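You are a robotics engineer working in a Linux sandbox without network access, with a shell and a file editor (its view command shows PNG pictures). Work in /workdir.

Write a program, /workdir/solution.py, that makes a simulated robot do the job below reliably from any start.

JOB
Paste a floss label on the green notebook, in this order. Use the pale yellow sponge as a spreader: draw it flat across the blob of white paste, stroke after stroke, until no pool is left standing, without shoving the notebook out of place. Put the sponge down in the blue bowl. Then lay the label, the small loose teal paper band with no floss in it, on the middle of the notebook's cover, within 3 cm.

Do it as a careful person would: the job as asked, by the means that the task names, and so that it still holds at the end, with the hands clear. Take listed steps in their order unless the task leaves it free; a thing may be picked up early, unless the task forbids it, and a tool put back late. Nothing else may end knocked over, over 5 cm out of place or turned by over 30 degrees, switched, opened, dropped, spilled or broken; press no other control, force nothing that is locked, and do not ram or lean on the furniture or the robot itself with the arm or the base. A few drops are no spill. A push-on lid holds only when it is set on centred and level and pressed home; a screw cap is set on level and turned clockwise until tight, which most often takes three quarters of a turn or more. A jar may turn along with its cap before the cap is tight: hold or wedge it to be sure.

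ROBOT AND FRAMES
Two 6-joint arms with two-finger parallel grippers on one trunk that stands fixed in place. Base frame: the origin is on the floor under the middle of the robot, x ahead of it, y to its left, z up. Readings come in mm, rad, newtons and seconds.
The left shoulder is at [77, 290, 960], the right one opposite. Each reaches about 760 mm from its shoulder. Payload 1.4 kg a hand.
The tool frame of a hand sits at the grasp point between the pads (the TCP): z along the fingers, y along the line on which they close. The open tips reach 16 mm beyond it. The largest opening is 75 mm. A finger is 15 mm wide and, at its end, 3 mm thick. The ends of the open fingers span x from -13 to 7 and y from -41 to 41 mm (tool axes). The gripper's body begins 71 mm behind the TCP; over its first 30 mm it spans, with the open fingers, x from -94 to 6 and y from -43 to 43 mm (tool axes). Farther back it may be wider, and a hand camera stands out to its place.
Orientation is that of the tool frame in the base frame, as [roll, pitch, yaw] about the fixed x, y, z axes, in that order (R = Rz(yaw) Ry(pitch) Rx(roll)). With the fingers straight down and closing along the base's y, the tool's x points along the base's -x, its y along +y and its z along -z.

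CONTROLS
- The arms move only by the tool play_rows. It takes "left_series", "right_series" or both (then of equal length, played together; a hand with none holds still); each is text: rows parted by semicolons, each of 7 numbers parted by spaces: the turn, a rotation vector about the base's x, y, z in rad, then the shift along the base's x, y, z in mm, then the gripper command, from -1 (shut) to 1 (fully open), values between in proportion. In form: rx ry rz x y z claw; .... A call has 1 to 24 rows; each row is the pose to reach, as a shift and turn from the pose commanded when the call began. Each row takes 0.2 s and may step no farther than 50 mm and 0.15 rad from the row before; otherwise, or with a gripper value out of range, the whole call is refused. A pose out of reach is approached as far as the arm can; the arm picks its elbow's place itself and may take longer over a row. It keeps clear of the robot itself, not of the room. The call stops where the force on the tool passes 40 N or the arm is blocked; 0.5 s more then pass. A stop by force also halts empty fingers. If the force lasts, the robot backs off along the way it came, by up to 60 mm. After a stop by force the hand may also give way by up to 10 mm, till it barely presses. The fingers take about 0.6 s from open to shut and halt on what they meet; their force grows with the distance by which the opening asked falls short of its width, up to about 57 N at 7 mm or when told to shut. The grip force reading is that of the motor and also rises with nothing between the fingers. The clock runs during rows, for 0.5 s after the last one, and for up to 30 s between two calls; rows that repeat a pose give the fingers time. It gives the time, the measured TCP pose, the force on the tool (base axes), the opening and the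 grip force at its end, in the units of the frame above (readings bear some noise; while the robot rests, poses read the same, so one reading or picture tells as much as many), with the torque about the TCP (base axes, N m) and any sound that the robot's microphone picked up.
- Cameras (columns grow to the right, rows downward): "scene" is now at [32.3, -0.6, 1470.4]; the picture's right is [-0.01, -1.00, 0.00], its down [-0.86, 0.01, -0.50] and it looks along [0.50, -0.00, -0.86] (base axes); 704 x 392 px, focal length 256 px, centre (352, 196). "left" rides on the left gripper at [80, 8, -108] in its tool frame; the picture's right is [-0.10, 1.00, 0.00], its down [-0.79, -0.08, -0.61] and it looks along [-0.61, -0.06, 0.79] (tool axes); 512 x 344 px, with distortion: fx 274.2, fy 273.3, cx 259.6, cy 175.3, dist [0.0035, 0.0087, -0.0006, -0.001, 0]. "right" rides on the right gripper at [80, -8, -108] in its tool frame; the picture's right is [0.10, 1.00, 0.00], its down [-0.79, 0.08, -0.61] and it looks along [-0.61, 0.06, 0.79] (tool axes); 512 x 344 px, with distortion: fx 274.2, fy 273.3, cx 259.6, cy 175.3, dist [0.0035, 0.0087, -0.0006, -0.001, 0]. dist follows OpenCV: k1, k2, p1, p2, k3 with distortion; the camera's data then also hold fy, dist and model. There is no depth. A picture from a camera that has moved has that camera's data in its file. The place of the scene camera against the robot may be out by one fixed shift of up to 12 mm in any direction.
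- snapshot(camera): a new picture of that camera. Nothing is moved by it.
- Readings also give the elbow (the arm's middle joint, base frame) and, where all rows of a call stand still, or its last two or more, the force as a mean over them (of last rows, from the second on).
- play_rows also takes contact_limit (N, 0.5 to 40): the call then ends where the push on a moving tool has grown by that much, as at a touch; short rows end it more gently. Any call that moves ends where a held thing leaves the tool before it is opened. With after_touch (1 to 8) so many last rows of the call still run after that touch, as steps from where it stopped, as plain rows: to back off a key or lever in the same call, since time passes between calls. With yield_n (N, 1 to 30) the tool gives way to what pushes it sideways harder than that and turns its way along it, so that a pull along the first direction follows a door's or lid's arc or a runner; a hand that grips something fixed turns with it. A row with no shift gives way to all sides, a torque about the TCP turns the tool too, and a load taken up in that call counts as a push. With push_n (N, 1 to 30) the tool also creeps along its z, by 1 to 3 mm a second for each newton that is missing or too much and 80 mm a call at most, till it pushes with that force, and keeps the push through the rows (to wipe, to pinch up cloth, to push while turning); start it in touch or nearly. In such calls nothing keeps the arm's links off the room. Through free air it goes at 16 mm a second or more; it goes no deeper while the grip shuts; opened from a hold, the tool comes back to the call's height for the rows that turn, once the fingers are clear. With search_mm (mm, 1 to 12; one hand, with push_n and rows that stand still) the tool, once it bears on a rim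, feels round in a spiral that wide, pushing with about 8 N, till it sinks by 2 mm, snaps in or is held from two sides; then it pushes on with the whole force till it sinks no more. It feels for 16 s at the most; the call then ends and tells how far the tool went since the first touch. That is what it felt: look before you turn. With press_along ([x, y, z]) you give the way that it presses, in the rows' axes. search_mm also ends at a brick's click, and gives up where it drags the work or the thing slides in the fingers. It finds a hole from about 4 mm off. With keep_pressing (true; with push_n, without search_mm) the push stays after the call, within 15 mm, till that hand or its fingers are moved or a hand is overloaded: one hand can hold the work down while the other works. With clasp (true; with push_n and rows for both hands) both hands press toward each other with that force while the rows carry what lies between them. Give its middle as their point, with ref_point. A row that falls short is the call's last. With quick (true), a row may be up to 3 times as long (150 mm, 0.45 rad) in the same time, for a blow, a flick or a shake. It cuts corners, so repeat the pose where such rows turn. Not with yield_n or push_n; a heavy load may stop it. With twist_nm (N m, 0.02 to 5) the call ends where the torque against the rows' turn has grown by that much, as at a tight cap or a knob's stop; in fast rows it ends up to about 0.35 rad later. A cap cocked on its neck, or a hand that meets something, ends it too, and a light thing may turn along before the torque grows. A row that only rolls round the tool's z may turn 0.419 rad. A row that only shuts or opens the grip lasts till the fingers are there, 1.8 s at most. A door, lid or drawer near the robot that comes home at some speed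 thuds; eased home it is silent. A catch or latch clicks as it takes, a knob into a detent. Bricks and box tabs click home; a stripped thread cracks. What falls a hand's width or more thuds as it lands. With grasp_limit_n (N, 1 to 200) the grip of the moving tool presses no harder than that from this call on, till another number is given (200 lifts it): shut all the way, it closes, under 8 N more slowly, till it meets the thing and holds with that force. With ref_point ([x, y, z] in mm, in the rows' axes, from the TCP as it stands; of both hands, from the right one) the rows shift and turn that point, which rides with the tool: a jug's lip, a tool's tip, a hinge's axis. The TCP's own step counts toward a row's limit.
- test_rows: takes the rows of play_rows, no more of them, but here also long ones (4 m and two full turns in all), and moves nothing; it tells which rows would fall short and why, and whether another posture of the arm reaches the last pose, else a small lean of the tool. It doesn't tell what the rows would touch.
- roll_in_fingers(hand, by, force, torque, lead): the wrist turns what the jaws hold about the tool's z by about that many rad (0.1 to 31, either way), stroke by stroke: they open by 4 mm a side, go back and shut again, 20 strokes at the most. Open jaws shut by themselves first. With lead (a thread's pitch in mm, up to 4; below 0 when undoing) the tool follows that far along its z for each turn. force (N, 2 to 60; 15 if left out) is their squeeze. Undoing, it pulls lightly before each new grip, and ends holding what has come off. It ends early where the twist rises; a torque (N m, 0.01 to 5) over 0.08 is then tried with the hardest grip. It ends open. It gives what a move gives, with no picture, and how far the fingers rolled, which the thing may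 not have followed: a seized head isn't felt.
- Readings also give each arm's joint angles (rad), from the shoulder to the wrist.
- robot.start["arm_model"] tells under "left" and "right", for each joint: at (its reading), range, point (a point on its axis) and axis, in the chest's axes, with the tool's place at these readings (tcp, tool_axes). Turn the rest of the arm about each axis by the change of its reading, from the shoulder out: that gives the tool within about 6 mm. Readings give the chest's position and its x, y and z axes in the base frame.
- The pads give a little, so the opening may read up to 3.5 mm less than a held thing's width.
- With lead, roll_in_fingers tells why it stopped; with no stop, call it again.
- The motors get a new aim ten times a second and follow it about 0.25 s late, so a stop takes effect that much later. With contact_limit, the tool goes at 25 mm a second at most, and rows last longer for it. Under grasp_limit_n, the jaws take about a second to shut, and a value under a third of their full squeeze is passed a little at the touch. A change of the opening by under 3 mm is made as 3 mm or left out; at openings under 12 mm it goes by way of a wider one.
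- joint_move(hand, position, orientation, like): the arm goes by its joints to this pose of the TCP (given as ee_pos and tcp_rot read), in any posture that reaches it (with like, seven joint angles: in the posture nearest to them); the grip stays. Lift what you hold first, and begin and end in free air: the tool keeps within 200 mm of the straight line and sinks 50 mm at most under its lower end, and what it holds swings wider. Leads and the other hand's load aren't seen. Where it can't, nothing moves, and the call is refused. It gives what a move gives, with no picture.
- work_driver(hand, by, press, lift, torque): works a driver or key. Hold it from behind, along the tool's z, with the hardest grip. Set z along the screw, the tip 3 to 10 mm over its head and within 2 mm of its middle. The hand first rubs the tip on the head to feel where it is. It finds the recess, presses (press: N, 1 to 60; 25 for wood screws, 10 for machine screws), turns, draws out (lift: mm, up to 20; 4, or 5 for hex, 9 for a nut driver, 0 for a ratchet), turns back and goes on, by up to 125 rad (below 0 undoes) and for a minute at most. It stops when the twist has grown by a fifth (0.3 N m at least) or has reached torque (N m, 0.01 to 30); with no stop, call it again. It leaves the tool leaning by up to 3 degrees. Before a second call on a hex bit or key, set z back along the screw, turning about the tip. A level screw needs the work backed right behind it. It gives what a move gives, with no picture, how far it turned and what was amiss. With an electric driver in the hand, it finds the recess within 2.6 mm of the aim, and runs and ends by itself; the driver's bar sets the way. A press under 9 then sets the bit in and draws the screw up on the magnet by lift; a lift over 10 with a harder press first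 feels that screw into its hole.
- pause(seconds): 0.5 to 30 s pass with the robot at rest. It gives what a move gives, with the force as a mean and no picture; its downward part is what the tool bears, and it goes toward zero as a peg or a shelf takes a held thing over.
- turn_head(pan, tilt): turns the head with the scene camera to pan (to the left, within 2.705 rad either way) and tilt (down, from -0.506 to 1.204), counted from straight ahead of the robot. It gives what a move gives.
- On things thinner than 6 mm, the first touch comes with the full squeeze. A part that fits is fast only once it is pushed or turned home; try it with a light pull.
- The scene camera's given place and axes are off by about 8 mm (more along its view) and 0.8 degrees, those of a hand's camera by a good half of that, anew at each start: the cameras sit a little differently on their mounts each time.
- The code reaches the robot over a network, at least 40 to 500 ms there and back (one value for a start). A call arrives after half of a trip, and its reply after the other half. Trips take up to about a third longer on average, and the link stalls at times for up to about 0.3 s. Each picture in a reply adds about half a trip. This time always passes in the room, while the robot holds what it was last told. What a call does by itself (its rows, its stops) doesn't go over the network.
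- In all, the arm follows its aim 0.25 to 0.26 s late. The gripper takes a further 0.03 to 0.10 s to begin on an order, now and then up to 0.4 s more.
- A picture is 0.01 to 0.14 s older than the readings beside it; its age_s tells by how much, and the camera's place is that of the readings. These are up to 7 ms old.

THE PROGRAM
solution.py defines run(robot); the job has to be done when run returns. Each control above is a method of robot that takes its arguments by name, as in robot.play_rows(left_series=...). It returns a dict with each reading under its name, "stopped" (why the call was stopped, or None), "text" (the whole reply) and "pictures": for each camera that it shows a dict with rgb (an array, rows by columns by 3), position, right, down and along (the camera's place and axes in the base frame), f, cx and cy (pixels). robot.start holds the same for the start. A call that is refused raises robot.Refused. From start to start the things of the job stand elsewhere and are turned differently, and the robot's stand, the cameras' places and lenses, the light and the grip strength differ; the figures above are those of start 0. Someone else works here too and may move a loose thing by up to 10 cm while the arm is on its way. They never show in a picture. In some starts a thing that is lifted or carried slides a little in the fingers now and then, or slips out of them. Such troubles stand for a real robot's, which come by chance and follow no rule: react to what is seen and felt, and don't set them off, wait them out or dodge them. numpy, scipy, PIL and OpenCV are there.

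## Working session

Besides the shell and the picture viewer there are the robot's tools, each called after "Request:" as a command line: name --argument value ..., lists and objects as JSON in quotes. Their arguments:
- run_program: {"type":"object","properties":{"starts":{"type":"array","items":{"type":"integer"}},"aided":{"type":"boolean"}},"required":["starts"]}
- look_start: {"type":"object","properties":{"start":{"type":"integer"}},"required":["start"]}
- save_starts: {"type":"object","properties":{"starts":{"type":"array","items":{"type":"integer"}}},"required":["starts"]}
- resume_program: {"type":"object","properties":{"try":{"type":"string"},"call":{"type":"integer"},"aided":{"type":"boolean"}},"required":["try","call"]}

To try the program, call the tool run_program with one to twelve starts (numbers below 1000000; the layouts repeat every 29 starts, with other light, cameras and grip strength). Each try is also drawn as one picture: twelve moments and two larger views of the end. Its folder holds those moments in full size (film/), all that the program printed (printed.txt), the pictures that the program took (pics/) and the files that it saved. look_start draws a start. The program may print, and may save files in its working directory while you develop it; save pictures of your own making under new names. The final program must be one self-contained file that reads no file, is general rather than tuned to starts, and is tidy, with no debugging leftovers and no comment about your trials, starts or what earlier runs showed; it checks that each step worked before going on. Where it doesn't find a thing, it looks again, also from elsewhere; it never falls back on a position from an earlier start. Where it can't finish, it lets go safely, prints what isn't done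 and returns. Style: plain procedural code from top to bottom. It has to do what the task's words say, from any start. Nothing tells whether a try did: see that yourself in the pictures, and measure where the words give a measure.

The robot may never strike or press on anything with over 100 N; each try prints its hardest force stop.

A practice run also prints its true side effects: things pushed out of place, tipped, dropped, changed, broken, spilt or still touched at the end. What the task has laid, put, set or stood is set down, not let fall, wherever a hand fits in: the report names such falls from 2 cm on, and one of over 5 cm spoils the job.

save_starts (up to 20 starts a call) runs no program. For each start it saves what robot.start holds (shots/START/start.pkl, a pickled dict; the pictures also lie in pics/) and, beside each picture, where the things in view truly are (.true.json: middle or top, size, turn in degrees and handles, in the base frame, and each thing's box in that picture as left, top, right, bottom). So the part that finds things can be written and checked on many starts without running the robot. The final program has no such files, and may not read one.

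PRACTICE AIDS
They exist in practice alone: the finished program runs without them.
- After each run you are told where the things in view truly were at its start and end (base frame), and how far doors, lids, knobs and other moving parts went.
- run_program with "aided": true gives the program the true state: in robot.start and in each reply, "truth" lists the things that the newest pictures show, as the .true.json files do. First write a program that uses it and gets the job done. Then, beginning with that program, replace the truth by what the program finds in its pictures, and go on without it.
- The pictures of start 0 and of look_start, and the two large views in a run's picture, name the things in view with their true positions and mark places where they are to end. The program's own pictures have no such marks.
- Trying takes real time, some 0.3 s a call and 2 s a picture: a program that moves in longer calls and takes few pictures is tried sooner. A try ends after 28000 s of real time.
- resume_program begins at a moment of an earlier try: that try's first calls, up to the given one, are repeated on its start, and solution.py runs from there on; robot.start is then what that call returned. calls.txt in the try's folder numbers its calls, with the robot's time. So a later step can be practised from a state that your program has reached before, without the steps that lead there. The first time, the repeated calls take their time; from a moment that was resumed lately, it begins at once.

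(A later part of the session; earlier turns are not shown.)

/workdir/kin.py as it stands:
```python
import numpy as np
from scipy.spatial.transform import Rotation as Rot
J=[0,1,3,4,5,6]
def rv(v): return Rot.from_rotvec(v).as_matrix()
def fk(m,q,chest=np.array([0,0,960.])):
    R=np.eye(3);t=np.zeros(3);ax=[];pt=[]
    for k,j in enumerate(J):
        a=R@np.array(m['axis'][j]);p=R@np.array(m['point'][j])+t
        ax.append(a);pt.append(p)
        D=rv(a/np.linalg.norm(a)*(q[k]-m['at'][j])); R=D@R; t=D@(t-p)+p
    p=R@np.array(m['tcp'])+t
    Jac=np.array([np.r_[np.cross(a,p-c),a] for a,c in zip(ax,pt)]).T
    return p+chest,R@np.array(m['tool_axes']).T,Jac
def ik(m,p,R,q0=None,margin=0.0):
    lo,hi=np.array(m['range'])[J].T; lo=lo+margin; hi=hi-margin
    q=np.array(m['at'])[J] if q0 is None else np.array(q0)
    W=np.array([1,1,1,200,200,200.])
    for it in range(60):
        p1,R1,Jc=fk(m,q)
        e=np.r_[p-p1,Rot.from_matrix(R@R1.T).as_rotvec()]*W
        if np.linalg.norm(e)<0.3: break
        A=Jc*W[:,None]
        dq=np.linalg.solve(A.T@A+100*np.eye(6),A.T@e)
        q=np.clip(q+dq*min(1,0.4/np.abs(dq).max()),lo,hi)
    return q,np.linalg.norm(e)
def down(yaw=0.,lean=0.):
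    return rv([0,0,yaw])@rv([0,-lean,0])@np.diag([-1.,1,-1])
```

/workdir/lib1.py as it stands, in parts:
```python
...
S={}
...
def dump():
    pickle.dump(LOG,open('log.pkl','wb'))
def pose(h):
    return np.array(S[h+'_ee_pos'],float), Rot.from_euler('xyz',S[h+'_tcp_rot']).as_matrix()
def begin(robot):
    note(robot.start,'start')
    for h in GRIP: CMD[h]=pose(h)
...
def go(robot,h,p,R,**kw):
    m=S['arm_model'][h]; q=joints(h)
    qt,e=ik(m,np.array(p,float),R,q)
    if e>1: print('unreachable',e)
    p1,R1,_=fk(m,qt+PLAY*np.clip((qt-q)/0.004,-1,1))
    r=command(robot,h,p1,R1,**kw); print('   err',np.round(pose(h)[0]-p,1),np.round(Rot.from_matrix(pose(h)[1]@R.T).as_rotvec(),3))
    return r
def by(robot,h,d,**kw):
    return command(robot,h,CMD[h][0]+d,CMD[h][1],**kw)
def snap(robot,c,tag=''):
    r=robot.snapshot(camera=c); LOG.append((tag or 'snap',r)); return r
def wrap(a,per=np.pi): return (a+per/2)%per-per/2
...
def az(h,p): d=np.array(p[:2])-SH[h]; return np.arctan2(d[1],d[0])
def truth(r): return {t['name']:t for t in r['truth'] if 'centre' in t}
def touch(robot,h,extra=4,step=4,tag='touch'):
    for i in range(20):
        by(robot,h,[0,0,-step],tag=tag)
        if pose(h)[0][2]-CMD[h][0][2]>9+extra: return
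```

Request:
run_program --starts '[0]' --aided true

```text
start 0: the program ran to its end; ended at 122 s after 76 calls; force stops 0; side effects: sponge is still touched; picture: runs/007_start0/film.png
truly, at the start (base frame, mm): dabbing sponge middle [485.0, -141.0, 774.0]; water bowl top [563.0, -369.0, 765.0], turned 86.0 degrees; pattern notebook middle [540.0, 50.0, 766.0], turned 0.0 degrees; water bowl middle [563.0, -369.0, 788.0], turned 86.0 degrees
truly, at the end (base frame, mm): dabbing sponge middle [552.0, 56.0, 858.0]; empty skein band middle [451.0, 246.0, 763.0], turned 25.0 degrees; pattern notebook middle [540.0, 50.0, 766.0], turned 0.0 degrees; tiger embroidery hoop middle [814.0, 251.0, 767.0], turned -90.0 degrees; linen cloth middle [786.0, 284.0, 764.0], its own corners [[738.0, 260.0, 788.0], [748.0, 189.0, 762.0], [857.0, 205.0, 761.0], [841.0, 383.0, 760.0]], 95% lying open; thread offcut middle [925.0, 163.0, 761.0]; floss cone middle [715.0, -320.0, 824.0], turned -90.0 degrees; floss bobbin middle [900.0, -150.0, 763.0], turned -65.0 degrees; flame floss skein middle [906.0, 259.0, 768.0], turned -90.0 degrees; water bowl middle [563.0, -369.0, 788.0], turned 86.0 degrees; thread offcut middle [962.0, 167.0, 763.0]; floss skein middle [920.0, 272.0, 768.0], turned -90.0 degrees
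truly, parts that move: winder chuck turns from 0 (shut) to 360 (open) degrees: 0 at the start, 0 to 0 on the way, 0 at the end; winder crank turns from 0 (shut) to 360 (open) degrees: 0 at the start, 0 to 0 on the way, 0 at the end
4.1 None []
   err [-2.   1.5 -5.3] [-0.006  0.006  0.007]
overnb right t 99.4 [511.1, 92.3, 802.5] lag [ 1.9  5.8 11.2] [ 0.016 -0.017  0.008] F [-0.9, -0.8, 1.9] T [-0.02, 0.05, -0.01] gap 35.1 4.0 None []
   err [0.6 1.9 0.6] [ 0.005 -0.005  0.002]
touch right t 100.7 [511.4, 92.4, 800.0] lag [ 2.2  5.9 12.7] [ 0.016 -0.017  0.008] F [-1.6, -2.1, 2.6] T [0.01, 0.03, 0.03] gap 35.1 4.5 None []
touch right t 102.0 [511.8, 92.7, 799.1] lag [ 2.6  6.2 15.8] [ 0.019 -0.021  0.008] F [-1.3, -0.1, 2.6] T [-0.02, 0.03, 0.05] gap 35.1 4.3 None []
stroke right t 105.7 [570.2, 17.3, 796.7] lag [ 2.1 11.6 13.4] [ 0.034 -0.025  0.008] F [-3.5, -1.2, 2.0] T [0.01, -0.01, -0.02] gap 35.1 4.0 None []
lift right t 107.2 [561.0, 7.1, 811.0] lag [ -7.1   1.4 -17.3] [-0.006  0.034  0.003] F [0.9, 0.1, -3.4] T [0.12, -0.01, 0.01] gap 35.1 4.2 None []
look right t 108.7 [547.5, 56.7, 869.9] lag [1.  0.7 7.5] [ 0.007 -0.009  0.009] F [-6.6, -5.3, -1.2] T [0.06, -0.01, 0.07] gap 35.1 4.1 None []
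   err [-0.6  0.8  2. ] [-0.002 -0.002  0.006]
{'name': 'pattern notebook', 'centre': [540.0, 50.0, 766.0], 'size': [155.0, 210.0, 13.0], 'yaw': 0.0, 'tilt': 0, 'foot_top_z': [760.0, 773.0]}
overnb right t 110.7 [569.0, 6.7, 811.4] lag [ -1.8  -2.6 -11.9] [-0.016  0.021 -0.007] F [7.5, 5.8, -1.7] T [-0.02, 0.03, -0.04] gap 35.1 4.7 None []
   err [-0.5 -2.9 -6.5] [-0.008  0.011 -0.003]
overnb right t 112.0 [569.4, 10.0, 801.1] lag [3.7 0.9 9.8] [ 0.009 -0.02  -0.002] F [-3.2, -2.1, 1.9] T [0.01, 0.05, -0.04] gap 35.1 3.9 None []
   err [-0.1  0.4 -0.8] [ 0.002 -0.005  0.001]
touch right t 113.3 [569.8, 9.7, 798.3] lag [ 4.1  0.6 11. ] [ 0.01  -0.021 -0.003] F [1.4, 0.8, 2.3] T [-0.04, 0.08, -0.05] gap 35.1 4.3 None []
touch right t 114.6 [570.0, 10.1, 797.4] lag [ 4.3  1.  14.1] [ 0.012 -0.023 -0.001] F [-3.0, -1.2, 2.3] T [-0.05, 0.04, -0.02] gap 35.1 4.4 None []
stroke right t 118.3 [519.5, 87.6, 798.3] lag [12.8 -2.3 15. ] [ 0.016 -0.044 -0.013] F [-3.7, -6.0, 2.1] T [0.02, -0.02, 0.1] gap 35.1 4.1 None []
lift right t 119.8 [506.0, 82.4, 812.1] lag [ -0.7  -7.5 -16.2] [-0.027  0.014 -0.006] F [0.1, -0.9, -2.2] T [-0.04, -0.07, 0.01] gap 35.1 4.3 None []
look right t 121.3 [549.3, 55.9, 871.1] lag [1.6 1.5 8.7] [ 0.013 -0.018 -0.005] F [-5.2, -3.2, 0.5] T [-0.01, -0.02, -0.06] gap 35.1 4.1 None []
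   err [1.2 0.  3.2] [ 0.009 -0.007 -0.001]
{'name': 'pattern notebook', 'centre': [540.0, 50.0, 766.0], 'size': [155.0, 210.0, 13.0], 'yaw': 0.0, 'tilt': 0, 'foot_top_z': [760.0, 773.0]}
```

```bash
cd /workdir; python3 -c "
from PIL import Image
import glob
fs=sorted(glob.glob('runs/007_start0/pics/*right.png'))[1:]
W=Image.new('RGB',(1536,3*280))
for k,f in enumerate(fs):
    W.paste(Image.open(f).crop((128,0,384,140)).resize((512,280),Image.LANCZOS),((k%3)*512,(k//3)*280))
W.save('/tmp/b.png')"
```

```text
(no output)
```

View /tmp/b.png

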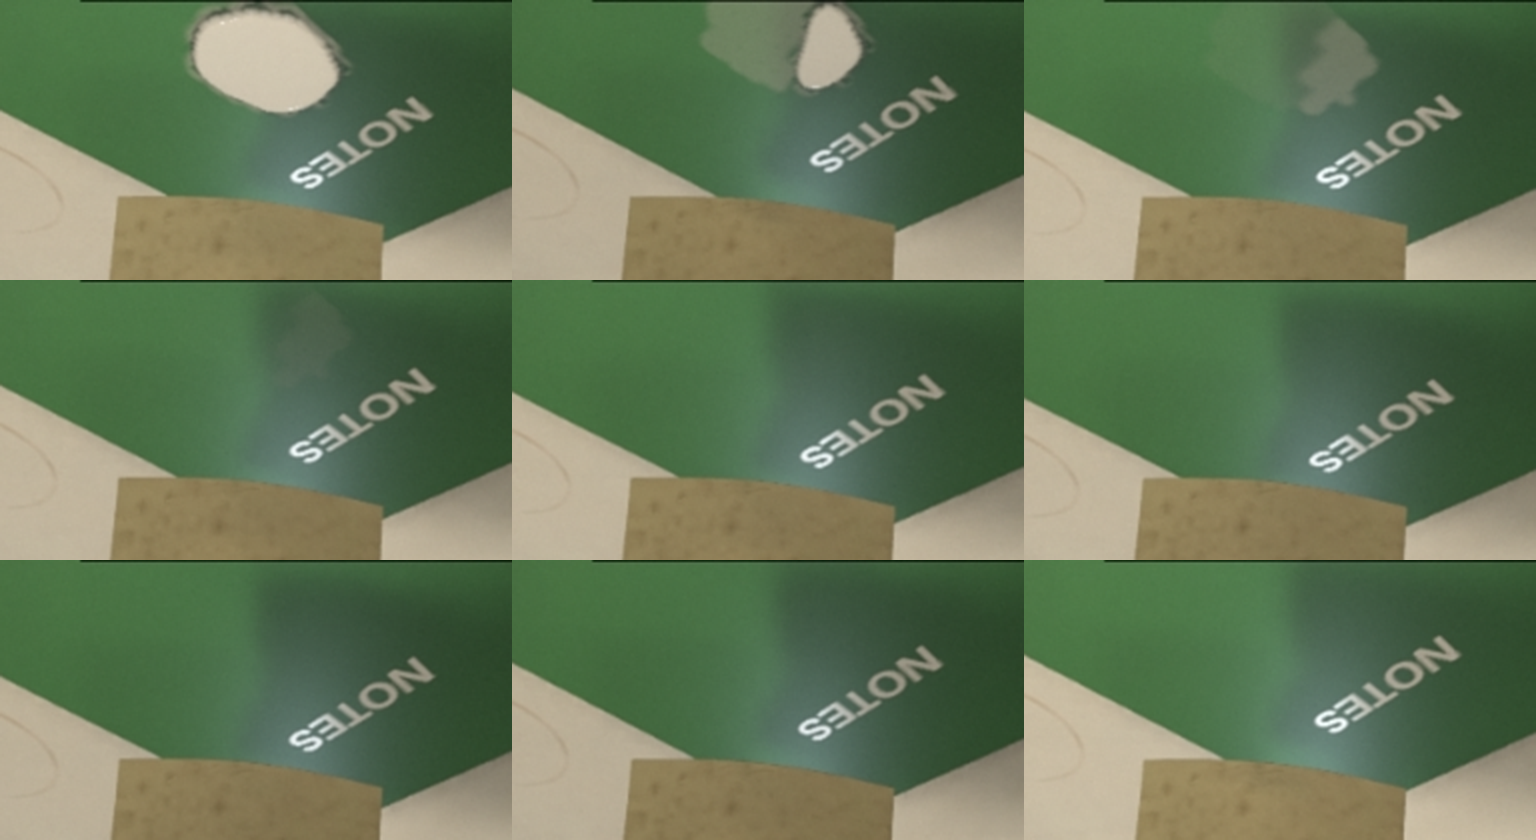

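```bash
cd /workdir; cat > exp3.py <<'E'
def run(robot):
    begin(robot)
    T=truth(robot.start)
    nb=np.array(T['pattern notebook']['centre']);sp=np.array(T['dabbing sponge']['centre'])
    c=np.array(T['dabbing sponge']['corners']); e=[c[1]-c[0],c[2]-c[1]]; e=max(e,key=np.linalg.norm)
    a=az('right',sp); yaw=a+wrap(np.arctan2(e[1],e[0])-a)
    L=np.radians(35);h='right'
    al=az('left',nb); ul=np.array([np.cos(al),np.sin(al),0])
    go(robot,'left',nb+[0,0,60]-ul*40,down(al,0.6),tag='graze')
    go(robot,'left',nb+[0,0,32]+ul*10,down(al,0.75),tag='graze'); snap(robot,'left')
    go(robot,'left',[300,400,950],down(0.3,0.25),tag='park')
    R=down(yaw,L)
    go(robot,h,sp+[0,0,80],R,tag='above')
    go(robot,h,sp+[0,0,12],R,tag='above2')
    touch(robot,h,extra=0)
    go(robot,h,pose(h)[0]+[0,0,8],R,tag='rise')
    r=by(robot,h,[0,0,0],grip=-1,hold=2,grasp_limit_n=6,tag='grip')
    z0=S['right_ee_pos'][2]
    by(robot,h,[0,0,50],tag='lift')
    a=az(h,nb); R=down(a,L); t=np.array([-np.sin(a),np.cos(a),0]); u=np.array([np.cos(a),np.sin(a),0])
    def look():
        p=nb-u*25; p[2]=z0+13+70
        go(robot,h,p,down(a,np.radians(33)),tag='look'); print(truth(snap(robot,h)).get('pattern notebook'))
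    look()
    for k,(s,ln,st) in enumerate(PLAN):
        p=nb-t*50*s; p[2]=z0+13+20
        go(robot,h,p,R,tag='overnb')
        go(robot,h,p-[0,0,16],R,tag='overnb')
        touch(robot,h)
        r=by(robot,h,t*ln*s,step=st,tag='stroke')
        by(robot,h,[0,0,45],tag='lift')
        look()
    dump()
E
(cat kin.py lib1.py; echo "PLAN=[(1,105,40),(-1,105,40),(1,105,40),(-1,105,40),(1,105,40)]"; cat exp3.py) > solution.py
```

```text
(no output)
```

Request:
run_program --starts '[0]' --aided true

```text
start 0: the program ran to its end; ended at 77 s after 51 calls; force stops 0; side effects: sponge is still touched; picture: runs/008_start0/film.png
truly, at the start (base frame, mm): dabbing sponge middle [485.0, -141.0, 774.0]; water bowl top [563.0, -369.0, 765.0], turned 86.0 degrees; pattern notebook middle [540.0, 50.0, 766.0], turned 0.0 degrees; water bowl middle [563.0, -369.0, 788.0], turned 86.0 degrees
truly, at the end (base frame, mm): dabbing sponge middle [526.0, 37.0, 850.0]; empty skein band middle [451.0, 246.0, 763.0], turned 25.0 degrees; pattern notebook middle [540.0, 50.0, 766.0], turned 0.0 degrees; practice hoop middle [740.0, -148.0, 765.0], turned -70.0 degrees; tiger embroidery hoop middle [814.0, 251.0, 767.0], turned -90.0 degrees; linen cloth middle [786.0, 284.0, 764.0], its own corners [[738.0, 260.0, 788.0], [748.0, 189.0, 762.0], [857.0, 205.0, 761.0], [841.0, 383.0, 760.0]], 95% lying open; parked thread middle [844.0, 217.0, 770.0]; floss cone middle [715.0, -320.0, 824.0], turned -90.0 degrees; water bowl middle [563.0, -369.0, 788.0], turned 86.0 degrees; thread offcut middle [914.0, 158.0, 762.0]; floss bobbin middle [900.0, -150.0, 763.0], turned -65.0 degrees; thread offcut middle [925.0, 163.0, 761.0]
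truly, parts that move: winder chuck turns from 0 (shut) to 360 (open) degrees: 0 at the start, 0 to 0 on the way, 0 at the end; winder crank turns from 0 (shut) to 360 (open) degrees: 0 at the start, 0 to 0 on the way, 0 at the end
z': [760.0, 773.0]}
overnb right t 57.9 [509.7, 89.7, 814.8] lag [-2.1 -3.1  2.3] [-0.003  0.008  0.005] F [-4.1, -3.5, 1.8] T [-0.04, 0.1, 0.12] gap 35.1 3.7 None []
   err [-0.8 -0.7 -1.5] [-0.003  0.003  0.001]
overnb right t 59.2 [511.3, 88.5, 801.6] lag [ 3.1  1.  11.9] [ 0.017 -0.014  0.003] F [1.2, 0.1, 1.5] T [-0.05, 0.01, -0.01] gap 35.1 4.4 None []
   err [ 0.8 -1.9  1.3] [ 0.004 -0.003 -0.001]
touch right t 60.6 [511.3, 89.2, 799.2] lag [ 3.1  1.7 13.5] [ 0.017 -0.016  0.003] F [-7.4, -5.4, 2.4] T [-0.01, 0.02, 0.02] gap 35.1 4.1 None []
stroke right t 62.3 [573.8, 8.3, 797.6] lag [ 3.8  5.6 11.9] [ 0.027 -0.02   0.002] F [-5.4, -2.6, 0.7] T [0.0, -0.03, -0.03] gap 35.1 5.1 None []
lift right t 63.8 [564.9, 2.2, 817.2] lag [ -5.1  -0.5 -13.5] [-0.002  0.028  0.004] F [-6.3, -2.9, -1.3] T [0.11, -0.01, -0.01] gap 35.1 4.2 None []
look right t 65.4 [517.2, 35.6, 863.7] lag [ 0.4  1.5 -6.1] [0.    0.007 0.009] F [5.9, 5.0, -0.6] T [0.08, -0.05, 0.05] gap 35.1 3.9 None []
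   err [-2.6  0.3 -2.6] [-0.004  0.008  0.005]
{'name': 'pattern notebook', 'centre': [540.0, 50.0, 766.0], 'size': [155.0, 210.0, 13.0], 'yaw': 0.0, 'tilt': 0, 'foot_top_z': [760.0, 773.0]}
overnb right t 67.6 [568.5, 9.8, 814.9] lag [-3.4 -0.1  2.4] [-0.01   0.005 -0.007] F [-8.0, -5.3, 0.5] T [-0.06, 0.01, -0.02] gap 35.1 3.9 None []
   err [-1.   0.2 -1.4] [-0.005  0.002 -0.003]
overnb right t 68.9 [567.7, 11.0, 799.2] lag [0.9 4.1 9.5] [ 0.007 -0.02  -0.005] F [-2.5, -0.1, 1.3] T [-0.04, 0.05, -0.09] gap 35.1 4.3 None []
   err [-1.8  1.4 -1.1] [ 0.001 -0.004 -0.001]
touch right t 70.2 [568.3, 11.2, 798.1] lag [ 1.5  4.3 12.4] [ 0.01  -0.024 -0.003] F [1.0, 1.5, 2.3] T [-0.07, 0.03, -0.06] gap 35.1 4.2 None []
touch right t 71.5 [569.0, 10.8, 797.1] lag [ 2.2  3.9 15.4] [ 0.011 -0.024 -0.003] F [-3.4, -1.2, 3.4] T [-0.07, 0.09, -0.05] gap 35.1 4.5 None []
stroke right t 73.2 [512.5, 92.9, 798.6] lag [ 7.6  1.1 16.9] [ 0.015 -0.043 -0.004] F [-4.0, -4.7, 3.3] T [0.02, -0.04, 0.03] gap 35.1 4.3 None []
lift right t 74.7 [503.1, 83.8, 809.0] lag [ -1.8  -8.  -17.7] [-0.035  0.018 -0.003] F [0.7, -0.7, -2.7] T [-0.08, -0.07, 0.0] gap 35.1 4.1 None []
look right t 76.2 [519.7, 34.3, 864.2] lag [ 1.9  1.6 -5.6] [ 0.001 -0.001 -0.007] F [6.0, 4.6, -0.4] T [0.04, -0.1, -0.05] gap 35.1 3.2 None []
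   err [-0.1 -1.  -2.1] [ 0.001  0.004 -0.003]
{'name': 'pattern notebook', 'centre': [540.0, 50.0, 766.0], 'size': [155.0, 210.0, 13.0], 'yaw': 0.0, 'tilt': 0, 'foot_top_z': [760.0, 773.0]}
```

```bash
cd /workdir; cat > crop.py <<'E'
from PIL import Image
import glob,sys
fs=sorted(glob.glob(sys.argv[1]+'/pics/*right.png'))[1:]
l=sorted(glob.glob(sys.argv[1]+'/pics/*left.png'))[1:]
W=Image.new('RGB',(1536,((len(fs)+2)//3)*280+(500 if l else 0)))
for k,f in enumerate(fs):
    W.paste(Image.open(f).crop((128,0,384,140)).resize((512,280),Image.LANCZOS),((k%3)*512,(k//3)*280))
if l: W.paste(Image.open(l[0]).crop((128,60,384,185)).resize((1024,500),Image.LANCZOS),(0,W.height-500))
W.save('/tmp/b.png')
E
python3 crop.py runs/008_start0
```

```text
(no output)
```

View /tmp/b.png

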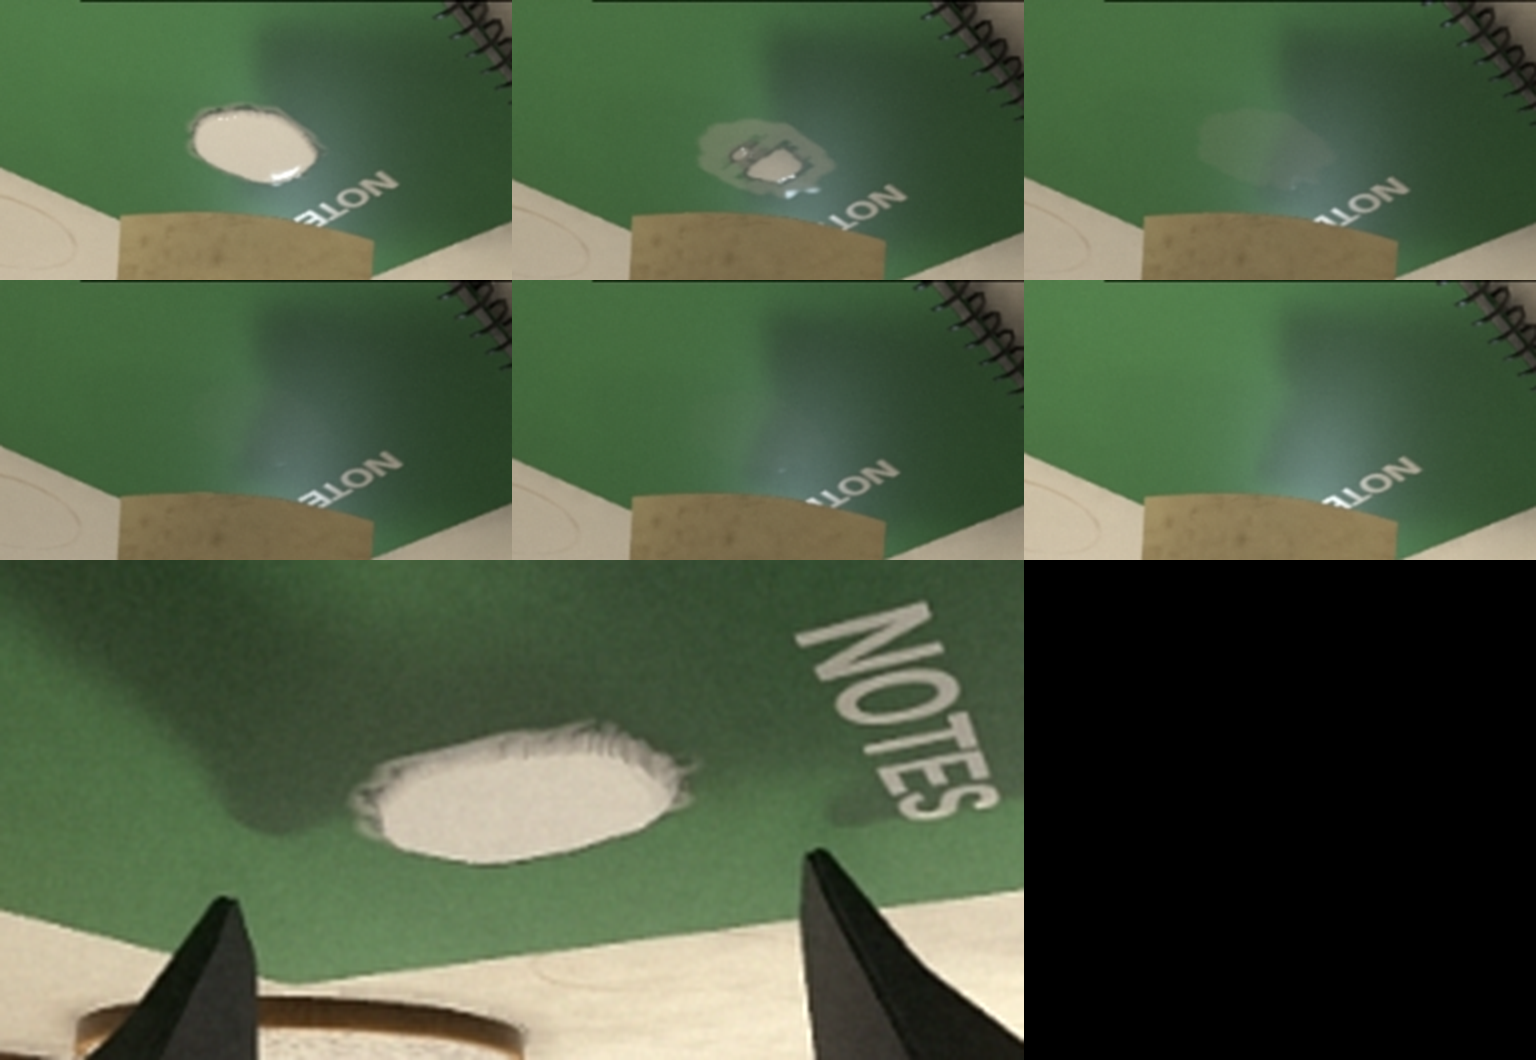

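```bash
cd /workdir; cat > col.py <<'E'
import pickle,numpy as np,cv2,sys,json,glob
def chroma(rgb):
    im=np.log(cv2.GaussianBlur(rgb.astype(np.float32),(0,0),1.0)+8)
    a=im[...,0]-im[...,1]; b=im[...,2]-im[...,1]; v=im[...,1]
    return a,b,v
def rays(p,uv):
    K=np.array([[p['f'],0,p['cx']],[0,p.get('fy',p['f']),p['cy']],[0,0,1]])
    n=cv2.undistortPoints(np.array(uv,float).reshape(-1,1,2),K,np.array(p.get('dist',np.zeros(5)),float))[:,0]
    return np.c_[n,np.ones(len(n))]@np.array([p['right'],p['down'],p['along']])
def ground(p,uv,z):
    d=rays(p,uv); s=(z-p['position'][2])/np.minimum(d[:,2],-1e-3)
    return p['position']+d*s[:,None]
def rel(p):
    a,b,v=chroma(p['rgb']); H,W=a.shape
    uv=np.stack(np.meshgrid(np.arange(W),np.arange(H)),-1).reshape(-1,2)
    g=ground(p,uv,760).reshape(H,W,3)
    on=(g[...,0]>350)&(g[...,0]<750)&(g[...,1]>-450)&(g[...,1]<550)
    on&=v>np.percentile(v[on],60)-0.25
    return a-np.median(a[on]),b-np.median(b[on]),v-np.median(v[on]),np.median(p['rgb'][on],0)
if __name__=='__main__':
    T=[]
    for s in range(20):
        st=pickle.load(open(f'shots/{s}/start.pkl','rb'))
        row=[]
        for c in('scene','left','right'):
            p=st['pictures'][c]; a,b,v,tc=rel(p)
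            out=f'{s} {c} {tc}'
            for t in json.load(open(f'shots/{s}/pics/000_{c}.true.json'))['things']:
                if 'box' in t and t['name'] in('dabbing sponge','water bowl','pattern notebook','empty skein band'):
                    l,tp,r,bt=t['box']; u,w=(l+r)//2,(tp+bt)//2
                    if t['name']=='pattern notebook': w=(2*tp+bt)//3;u=(l+2*r)//3
                    if 2<u<a.shape[1]-2 and 2<w<a.shape[0]-2: out+=' | %s %.2f %.2f %.2f'%(t['name'].split()[-1],a[w,u],b[w,u],v[w,u])
            print(out)
E
python3 col.py
```

```text
0 scene [221. 201. 169.] | sponge 0.03 -0.16 0.05 | notebook -0.45 -0.34 -0.48 | bowl -0.17 0.14 -0.13
0 left [191. 179. 155.] | sponge 0.04 -0.16 -0.05 | notebook -0.44 -0.33 -0.52
0 right [199. 185. 159.] | sponge 0.03 -0.15 0.04 | notebook -0.40 -0.11 -0.42 | bowl -0.18 0.15 -0.19
1 scene [225. 217. 202.] | sponge 0.02 -0.12 0.09 | band -0.39 0.05 -0.35 | notebook -0.45 -0.34 -0.45 | bowl -0.17 0.14 -0.10
1 left [231. 229. 212.] | sponge 0.02 -0.11 0.03 | notebook -0.45 -0.32 -0.45
1 right [192. 212. 209.] | sponge 0.01 -0.11 0.07 | notebook -0.47 -0.33 -0.48 | bowl -0.11 0.12 0.01
2 scene [195. 182. 166.] | sponge 0.05 -0.16 -0.08 | band -0.56 0.09 -0.47 | notebook -0.45 -0.32 -0.46 | bowl -0.19 0.16 -0.27
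2 left [193. 182. 162.] | sponge 0.04 -0.15 -0.07 | band -0.70 0.11 -0.31 | notebook -0.44 -0.31 -0.49 | bowl -0.10 0.03 -0.32
2 right [254. 245. 219.] | sponge 0.05 -0.15 -0.09 | notebook -0.43 -0.27 -0.49 | bowl -0.17 0.15 -0.20
3 scene [215. 220. 210.] | sponge 0.02 -0.12 0.11 | band -0.45 0.06 -0.44 | notebook -0.41 -0.30 -0.42 | bowl -0.17 0.16 -0.19
3 left [197. 188. 169.] | sponge 0.02 -0.13 0.14 | band -0.73 0.10 -0.40 | notebook -0.42 -0.29 -0.44
3 right [245. 239. 221.] | sponge 0.04 -0.15 -0.04 | notebook -0.32 -0.21 -0.28 | bowl -0.13 0.13 -0.16
4 scene [233. 221. 189.] | sponge 0.01 -0.14 0.08 | band -0.61 0.10 -0.34 | notebook -0.45 -0.35 -0.45 | bowl -0.17 0.15 -0.14
4 left [225. 212. 182.] | sponge 0.03 -0.14 0.04 | band -0.75 0.11 -0.25 | notebook -0.44 -0.34 -0.44 | bowl -0.06 0.03 -0.31
4 right [242. 230. 198.] | sponge 0.01 -0.15 0.05 | band -0.70 0.11 -0.23 | notebook -0.47 -0.34 -0.47 | bowl -0.16 0.15 -0.09
5 scene [199. 189. 167.] | sponge 0.05 -0.17 0.02 | band -0.59 0.07 -0.31 | notebook -0.36 -0.27 -0.43 | bowl -0.03 -0.00 -1.62
5 left [203. 185. 157.] | sponge 0.05 -0.16 -0.02 | band -0.73 0.11 -0.19 | notebook -0.44 -0.33 -0.46 | bowl -0.13 0.10 -0.20
5 right [249. 230. 201.] | sponge 0.06 -0.15 -0.01 | notebook -0.47 -0.33 -0.52 | bowl -0.17 0.15 -0.18
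6 scene [182. 177. 162.] | sponge 0.04 -0.15 0.10 | band -0.63 0.09 -0.33 | notebook -0.44 -0.32 -0.45 | bowl -0.17 0.15 -0.04
6 left [208. 199. 173.] | sponge 0.04 -0.16 0.06 | band -0.76 0.10 -0.27 | notebook -0.44 -0.32 -0.49 | bowl -0.11 0.04 -0.35
6 right [245. 232. 205.] | sponge -0.00 -0.13 0.08 | notebook -0.34 -0.20 -0.37 | bowl 0.05 0.02 -1.23
7 scene [218. 209. 190.] | sponge 0.02 -0.14 0.06 | band -0.46 0.08 -0.34 | notebook -0.46 -0.34 -0.46 | bowl -0.16 0.15 -0.16
7 left [220. 205. 183.] | sponge 0.02 -0.13 0.07 | band -0.71 0.10 -0.21 | notebook -0.41 -0.28 -0.42
7 right [253. 254. 253.] | sponge 0.00 -0.07 -0.00 | notebook -0.20 -0.22 -1.02 | bowl -0.20 0.11 -0.15
8 scene [186. 173. 150.] | sponge 0.04 -0.16 0.04 | band -0.67 0.08 -0.49 | notebook -0.45 -0.33 -0.46 | bowl -0.18 0.15 -0.12
8 left [200. 186. 163.] | sponge 0.04 -0.15 -0.01 | notebook -0.40 -0.29 -0.51
8 right [197. 180. 158.] | sponge 0.04 -0.16 -0.00 | notebook -0.47 -0.30 -0.54 | bowl -0.19 0.15 -0.10
9 scene [201. 197. 179.] | sponge 0.03 -0.15 0.06 | notebook -0.44 -0.34 -0.44 | bowl -0.17 0.14 -0.13
9 left [191. 178. 152.] | sponge 0.03 -0.15 0.08 | band -0.73 0.11 -0.30 | notebook -0.44 -0.32 -0.47
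9 right [225. 208. 175.] | sponge 0.03 -0.15 0.04 | notebook -0.42 -0.24 -0.43 | bowl -0.18 0.15 -0.12
10 scene [170. 162. 146.] | sponge 0.06 -0.16 -0.01 | notebook -0.44 -0.33 -0.42 | bowl -0.02 0.09 -1.26
10 left [212. 201. 176.] | sponge 0.05 -0.15 -0.09 | notebook -0.43 -0.31 -0.49
10 right [239. 223. 195.] | sponge 0.05 -0.16 -0.05 | band -0.54 0.09 -0.24 | notebook -0.48 -0.34 -0.48 | bowl -0.18 0.15 -0.16
11 scene [207. 203. 188.] | sponge 0.05 -0.18 -0.17 | band -0.64 0.08 -0.50 | notebook -0.45 -0.32 -0.44 | bowl -0.16 0.15 -0.13
11 left [187. 182. 168.] | sponge 0.06 -0.17 -0.19 | band -0.90 0.10 -0.50 | notebook -0.46 -0.32 -0.45
11 right [186. 181. 168.] | sponge 0.05 -0.19 -0.20 | notebook -0.49 -0.36 -0.50 | bowl -0.19 0.15 -0.17
12 scene [197. 187. 167.] | sponge 0.03 -0.16 0.14 | band -0.35 0.06 -0.34 | notebook -0.44 -0.34 -0.42 | bowl -0.17 0.13 -0.09
12 left [218. 202. 171.] | sponge 0.03 -0.15 0.11 | band -0.54 0.11 -0.25 | notebook -0.41 -0.30 -0.43
12 right [212. 196. 168.] | sponge 0.02 -0.15 0.10 | notebook -0.45 -0.29 -0.42 | bowl -0.13 0.13 -0.06
13 scene [214. 204. 198.] | sponge 0.03 -0.15 0.10 | band -0.60 0.09 -0.38 | notebook -0.45 -0.31 -0.43 | bowl -0.19 0.15 -0.12
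13 left [212. 200. 192.] | sponge 0.05 -0.15 -0.12 | band -0.79 0.11 -0.21 | notebook -0.39 -0.27 -0.53
13 right [202. 193. 181.] | sponge 0.03 -0.15 0.08 | notebook -0.46 -0.32 -0.56 | bowl -0.19 0.16 -0.13
14 scene [208. 188. 157.] | sponge 0.03 -0.16 0.10 | notebook -0.45 -0.35 -0.42 | bowl -0.18 0.14 -0.10
14 left [230. 219. 190.] | sponge 0.06 -0.15 -0.49 | band -0.58 0.10 -0.25 | notebook -0.45 -0.33 -0.46 | bowl -0.17 0.15 0.00
14 right [253. 241. 212.] | sponge -0.02 -0.12 0.06 | notebook -0.27 -0.08 -0.26 | bowl -0.16 0.14 -0.19
15 scene [236. 215. 192.] | sponge 0.03 -0.15 0.04 | notebook -0.44 -0.33 -0.49 | bowl -0.17 0.15 -0.23
15 left [227. 211. 185.] | sponge 0.03 -0.16 0.04 | band -0.63 0.09 -0.38 | notebook -0.42 -0.30 -0.48
15 right [221. 205. 179.] | sponge 0.03 -0.15 0.08 | notebook -0.48 -0.34 -0.45 | bowl -0.19 0.16 -0.16
16 scene [213. 196. 178.] | sponge 0.03 -0.15 0.10 | band -0.38 0.06 -0.50 | notebook -0.44 -0.32 -0.47 | bowl -0.17 0.14 -0.08
16 left [203. 184. 162.] | sponge 0.03 -0.15 0.11 | band -0.72 0.11 -0.37 | notebook -0.45 -0.33 -0.52 | bowl -0.09 0.03 -0.29
16 right [207. 192. 171.] | sponge 0.03 -0.15 0.06 | notebook -0.35 -0.13 -0.38 | bowl -0.16 0.14 -0.10
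17 scene [198. 190. 170.] | sponge 0.03 -0.15 0.07 | band -0.47 0.08 -0.24 | notebook -0.46 -0.34 -0.47 | bowl -0.19 0.14 -0.28
17 left [204. 189. 164.] | sponge 0.02 -0.15 0.11 | band -0.76 0.10 -0.21 | notebook -0.44 -0.32 -0.50
17 right [238. 221. 193.] | sponge -0.03 -0.15 0.09 | notebook -0.31 -0.10 -0.45 | bowl -0.17 0.15 -0.25
18 scene [186. 186. 170.] | sponge 0.04 -0.16 0.09 | notebook -0.45 -0.32 -0.48 | bowl -0.18 0.15 -0.12
18 left [208. 191. 165.] | sponge 0.04 -0.16 0.05 | band -0.72 0.10 -0.28 | notebook -0.45 -0.33 -0.49 | bowl -0.10 0.13 0.13
18 right [198. 188. 166.] | sponge 0.05 -0.16 0.05 | notebook -0.38 -0.19 -0.42 | bowl -0.14 0.14 -0.11
19 scene [211. 206. 193.] | sponge 0.02 -0.14 0.07 | notebook -0.44 -0.33 -0.44 | bowl -0.02 0.09 -0.74
19 left [210. 206. 190.] | sponge 0.02 -0.14 0.15 | notebook -0.43 -0.30 -0.40 | bowl -0.14 0.09 -0.19
19 right [189. 188. 177.] | sponge 0.03 -0.14 0.10 | band -0.62 0.10 -0.23 | notebook -0.42 -0.24 -0.40 | bowl -0.19 0.16 -0.19
```

```bash
cd /workdir; cat > tips.py <<'E'
from col import *
from scipy.spatial.transform import Rotation as Rot
np.set_printoptions(suppress=True,linewidth=200)
res={'left':[],'right':[]};tiles=[]
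for s in range(20):
    st=pickle.load(open(f'shots/{s}/start.pkl','rb'))
    for c in('left','right'):
        p=st['pictures'][c]; a,b,v,tc=rel(p)
        m=((v<-0.75)&(a>-0.25)).astype(np.uint8)
        m[:110]=0
        m=cv2.morphologyEx(m,cv2.MORPH_OPEN,np.ones((3,3)))
        n,lab=cv2.connectedComponents(m); m=lab==np.bincount(lab[-10:][lab[-10:]>0]).argmax()
        T=[]
        for x0,x1 in((150,215),(300,365)):
            ys,xs=np.nonzero(m[:,x0:x1]); top=ys.min(); T.append([xs[ys<=top+2].mean()+x0,top])
        R=Rot.from_euler('xyz',st[c+'_tcp_rot']).as_matrix()
        d=rays(p,T)@R; o=R.T@(p['position']-st[c+'_ee_pos'])
        X=o+d*((16-o[2])/d[:,2])[:,None]
        print(s,c,np.round(T,1).tolist(),np.round(X[:,:2],1).tolist()); res[c].append(X[:,:2].ravel())
for c in res: print(c,np.median(res[c],0),np.std(res[c],0))
E
python3 tips.py
```

```text
0 left [[183.6, 145.0], [332.6, 133.0]] [[8.8, -38.5], [8.4, 38.9]]Traceback (most recent call last):
  File "/workdir/tips.py", line 15, in <module>
    ys,xs=np.nonzero(m[:,x0:x1]); top=ys.min(); T.append([xs[ys<=top+2].mean()+x0,top])
                                      ~~~~~~^^
    return umr_minimum(a, axis, None, out, keepdims, initial, where)
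ValueError: zero-size array to reduction operation minimum which has no identity
```

```bash
cd /workdir; python3 - <<'E'
s=open('tips.py').read()
s=s.replace("m=lab==np.bincount(lab[-10:][lab[-10:]>0]).argmax()","m=np.isin(lab,[l for l in np.unique(lab[225]) if l])")
open('tips.py','w').write(s)
E
python3 tips.py
```

```text
0 left [[183.6, 145.0], [332.6, 133.0]] [[8.8, -38.5], [8.4, 38.9]]
0 right [[169.0, 150.0], [322.7, 163.0]] [[-2.8, -47.1], [-3.0, 36.2]]
1 left [[176.4, 154.0], [317.2, 144.0]] [[3.3, -45.4], [2.3, 29.9]]
1 right [[185.0, 134.0], [338.5, 146.0]] [[7.8, -39.7], [8.5, 40.2]]
2 left [[197.0, 167.0], [347.0, 155.0]] [[-6.6, -35.0], [-6.6, 47.4]]
2 right [[181.5, 134.0], [328.7, 148.0]] [[7.0, -39.5], [6.2, 37.4]]
3 left [[192.7, 156.0], [348.7, 142.0]] [[1.5, -36.7], [2.3, 46.4]]
3 right [[187.3, 134.0], [346.5, 149.0]] [[8.1, -38.4], [7.3, 45.1]]
4 left [[185.0, 154.0], [336.2, 142.0]] [[3.1, -40.3], [2.7, 40.3]]
4 right [[180.1, 140.0], [328.2, 152.0]] [[4.5, -42.2], [4.6, 36.1]]
5 left [[184.6, 138.0], [334.6, 125.0]] [[12.2, -36.9], [12.3, 39.6]]
5 right [[172.0, 110.0], [335.6, 144.0]] [[19.6, -43.4], [8.8, 39.9]]
6 left [[189.5, 149.0], [335.7, 138.0]] [[5.1, -36.6], [4.4, 40.2]]
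6 right [[192.3, 139.0], [332.9, 148.0]] [[4.1, -35.0], [5.9, 38.5]]
7 left [[184.5, 152.0], [334.5, 140.0]] [[4.7, -40.6], [4.3, 38.7]]
7 right [[187.8, 135.0], [332.7, 147.0]] [[7.9, -38.3], [8.1, 37.3]]
8 left [[184.1, 153.0], [336.7, 139.0]] [[3.3, -40.9], [4.2, 39.8]]
8 right [[192.0, 132.0], [333.4, 145.0]] [[8.9, -36.0], [8.4, 37.4]]
9 left [[205.5, 143.0], [346.7, 137.0]] [[8.3, -27.5], [4.7, 45.5]]
9 right [[175.9, 124.0], [328.6, 139.0]] [[12.8, -42.7], [11.8, 34.8]]
10 left [[180.7, 150.0], [336.2, 136.0]] [[4.7, -42.3], [5.3, 39.7]]
10 right [[181.5, 142.0], [329.2, 155.0]] [[2.0, -41.3], [1.4, 37.4]]
11 left [[179.8, 143.0], [338.0, 133.0]] [[10.1, -40.1], [7.9, 41.6]]
11 right [[185.3, 145.0], [337.6, 159.0]] [[0.7, -38.4], [-0.4, 43.5]]
12 left [[195.5, 153.0], [344.7, 141.0]] [[2.9, -35.2], [2.7, 43.8]]
12 right [[187.4, 150.0], [323.5, 155.0]] [[-2.6, -39.7], [1.4, 33.3]]
13 left [[193.6, 155.0], [345.6, 144.0]] [[2.4, -35.4], [1.4, 45.5]]
13 right [[181.8, 139.0], [321.4, 151.0]] [[4.8, -39.9], [4.6, 32.7]]
14 left [[181.2, 144.0], [330.6, 130.0]] [[8.6, -40.1], [9.5, 37.3]]
14 right [[186.0, 131.0], [345.5, 146.0]] [[8.1, -37.9], [7.4, 45.1]]
15 left [[185.8, 150.0], [329.1, 138.0]] [[4.9, -38.4], [4.9, 37.1]]
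15 right [[180.6, 139.0], [340.2, 153.0]] [[3.9, -40.7], [3.6, 43.6]]
16 left [[190.6, 158.0], [342.4, 145.0]] [[0.8, -37.1], [1.2, 44.5]]
16 right [[190.5, 129.0], [332.8, 140.0]] [[11.5, -35.4], [12.3, 37.6]]
17 left [[183.2, 153.0], [344.0, 140.0]] [[4.0, -40.4], [3.8, 45.0]]
17 right [[177.5, 132.0], [337.0, 145.0]] [[9.4, -41.9], [9.9, 40.7]]
18 left [[187.2, 150.0], [339.7, 137.0]] [[5.7, -38.0], [6.0, 42.2]]
18 right [[177.6, 143.0], [329.5, 155.0]] [[2.8, -42.6], [3.2, 38.3]]
19 left [[179.8, 151.0], [329.8, 136.0]] [[4.6, -43.2], [6.2, 36.1]]
19 right [[179.6, 133.0], [332.0, 144.0]] [[7.7, -42.6], [9.0, 36.3]]
left [  4.6369561  -38.44708391   4.343528    40.24018949] [3.87361865 3.67941183 3.73171997 4.13189517]
right [  7.33116477 -39.8002664    6.7507043   37.47541374] [5.07282299 2.88799326 3.92654432 3.49281572]
```

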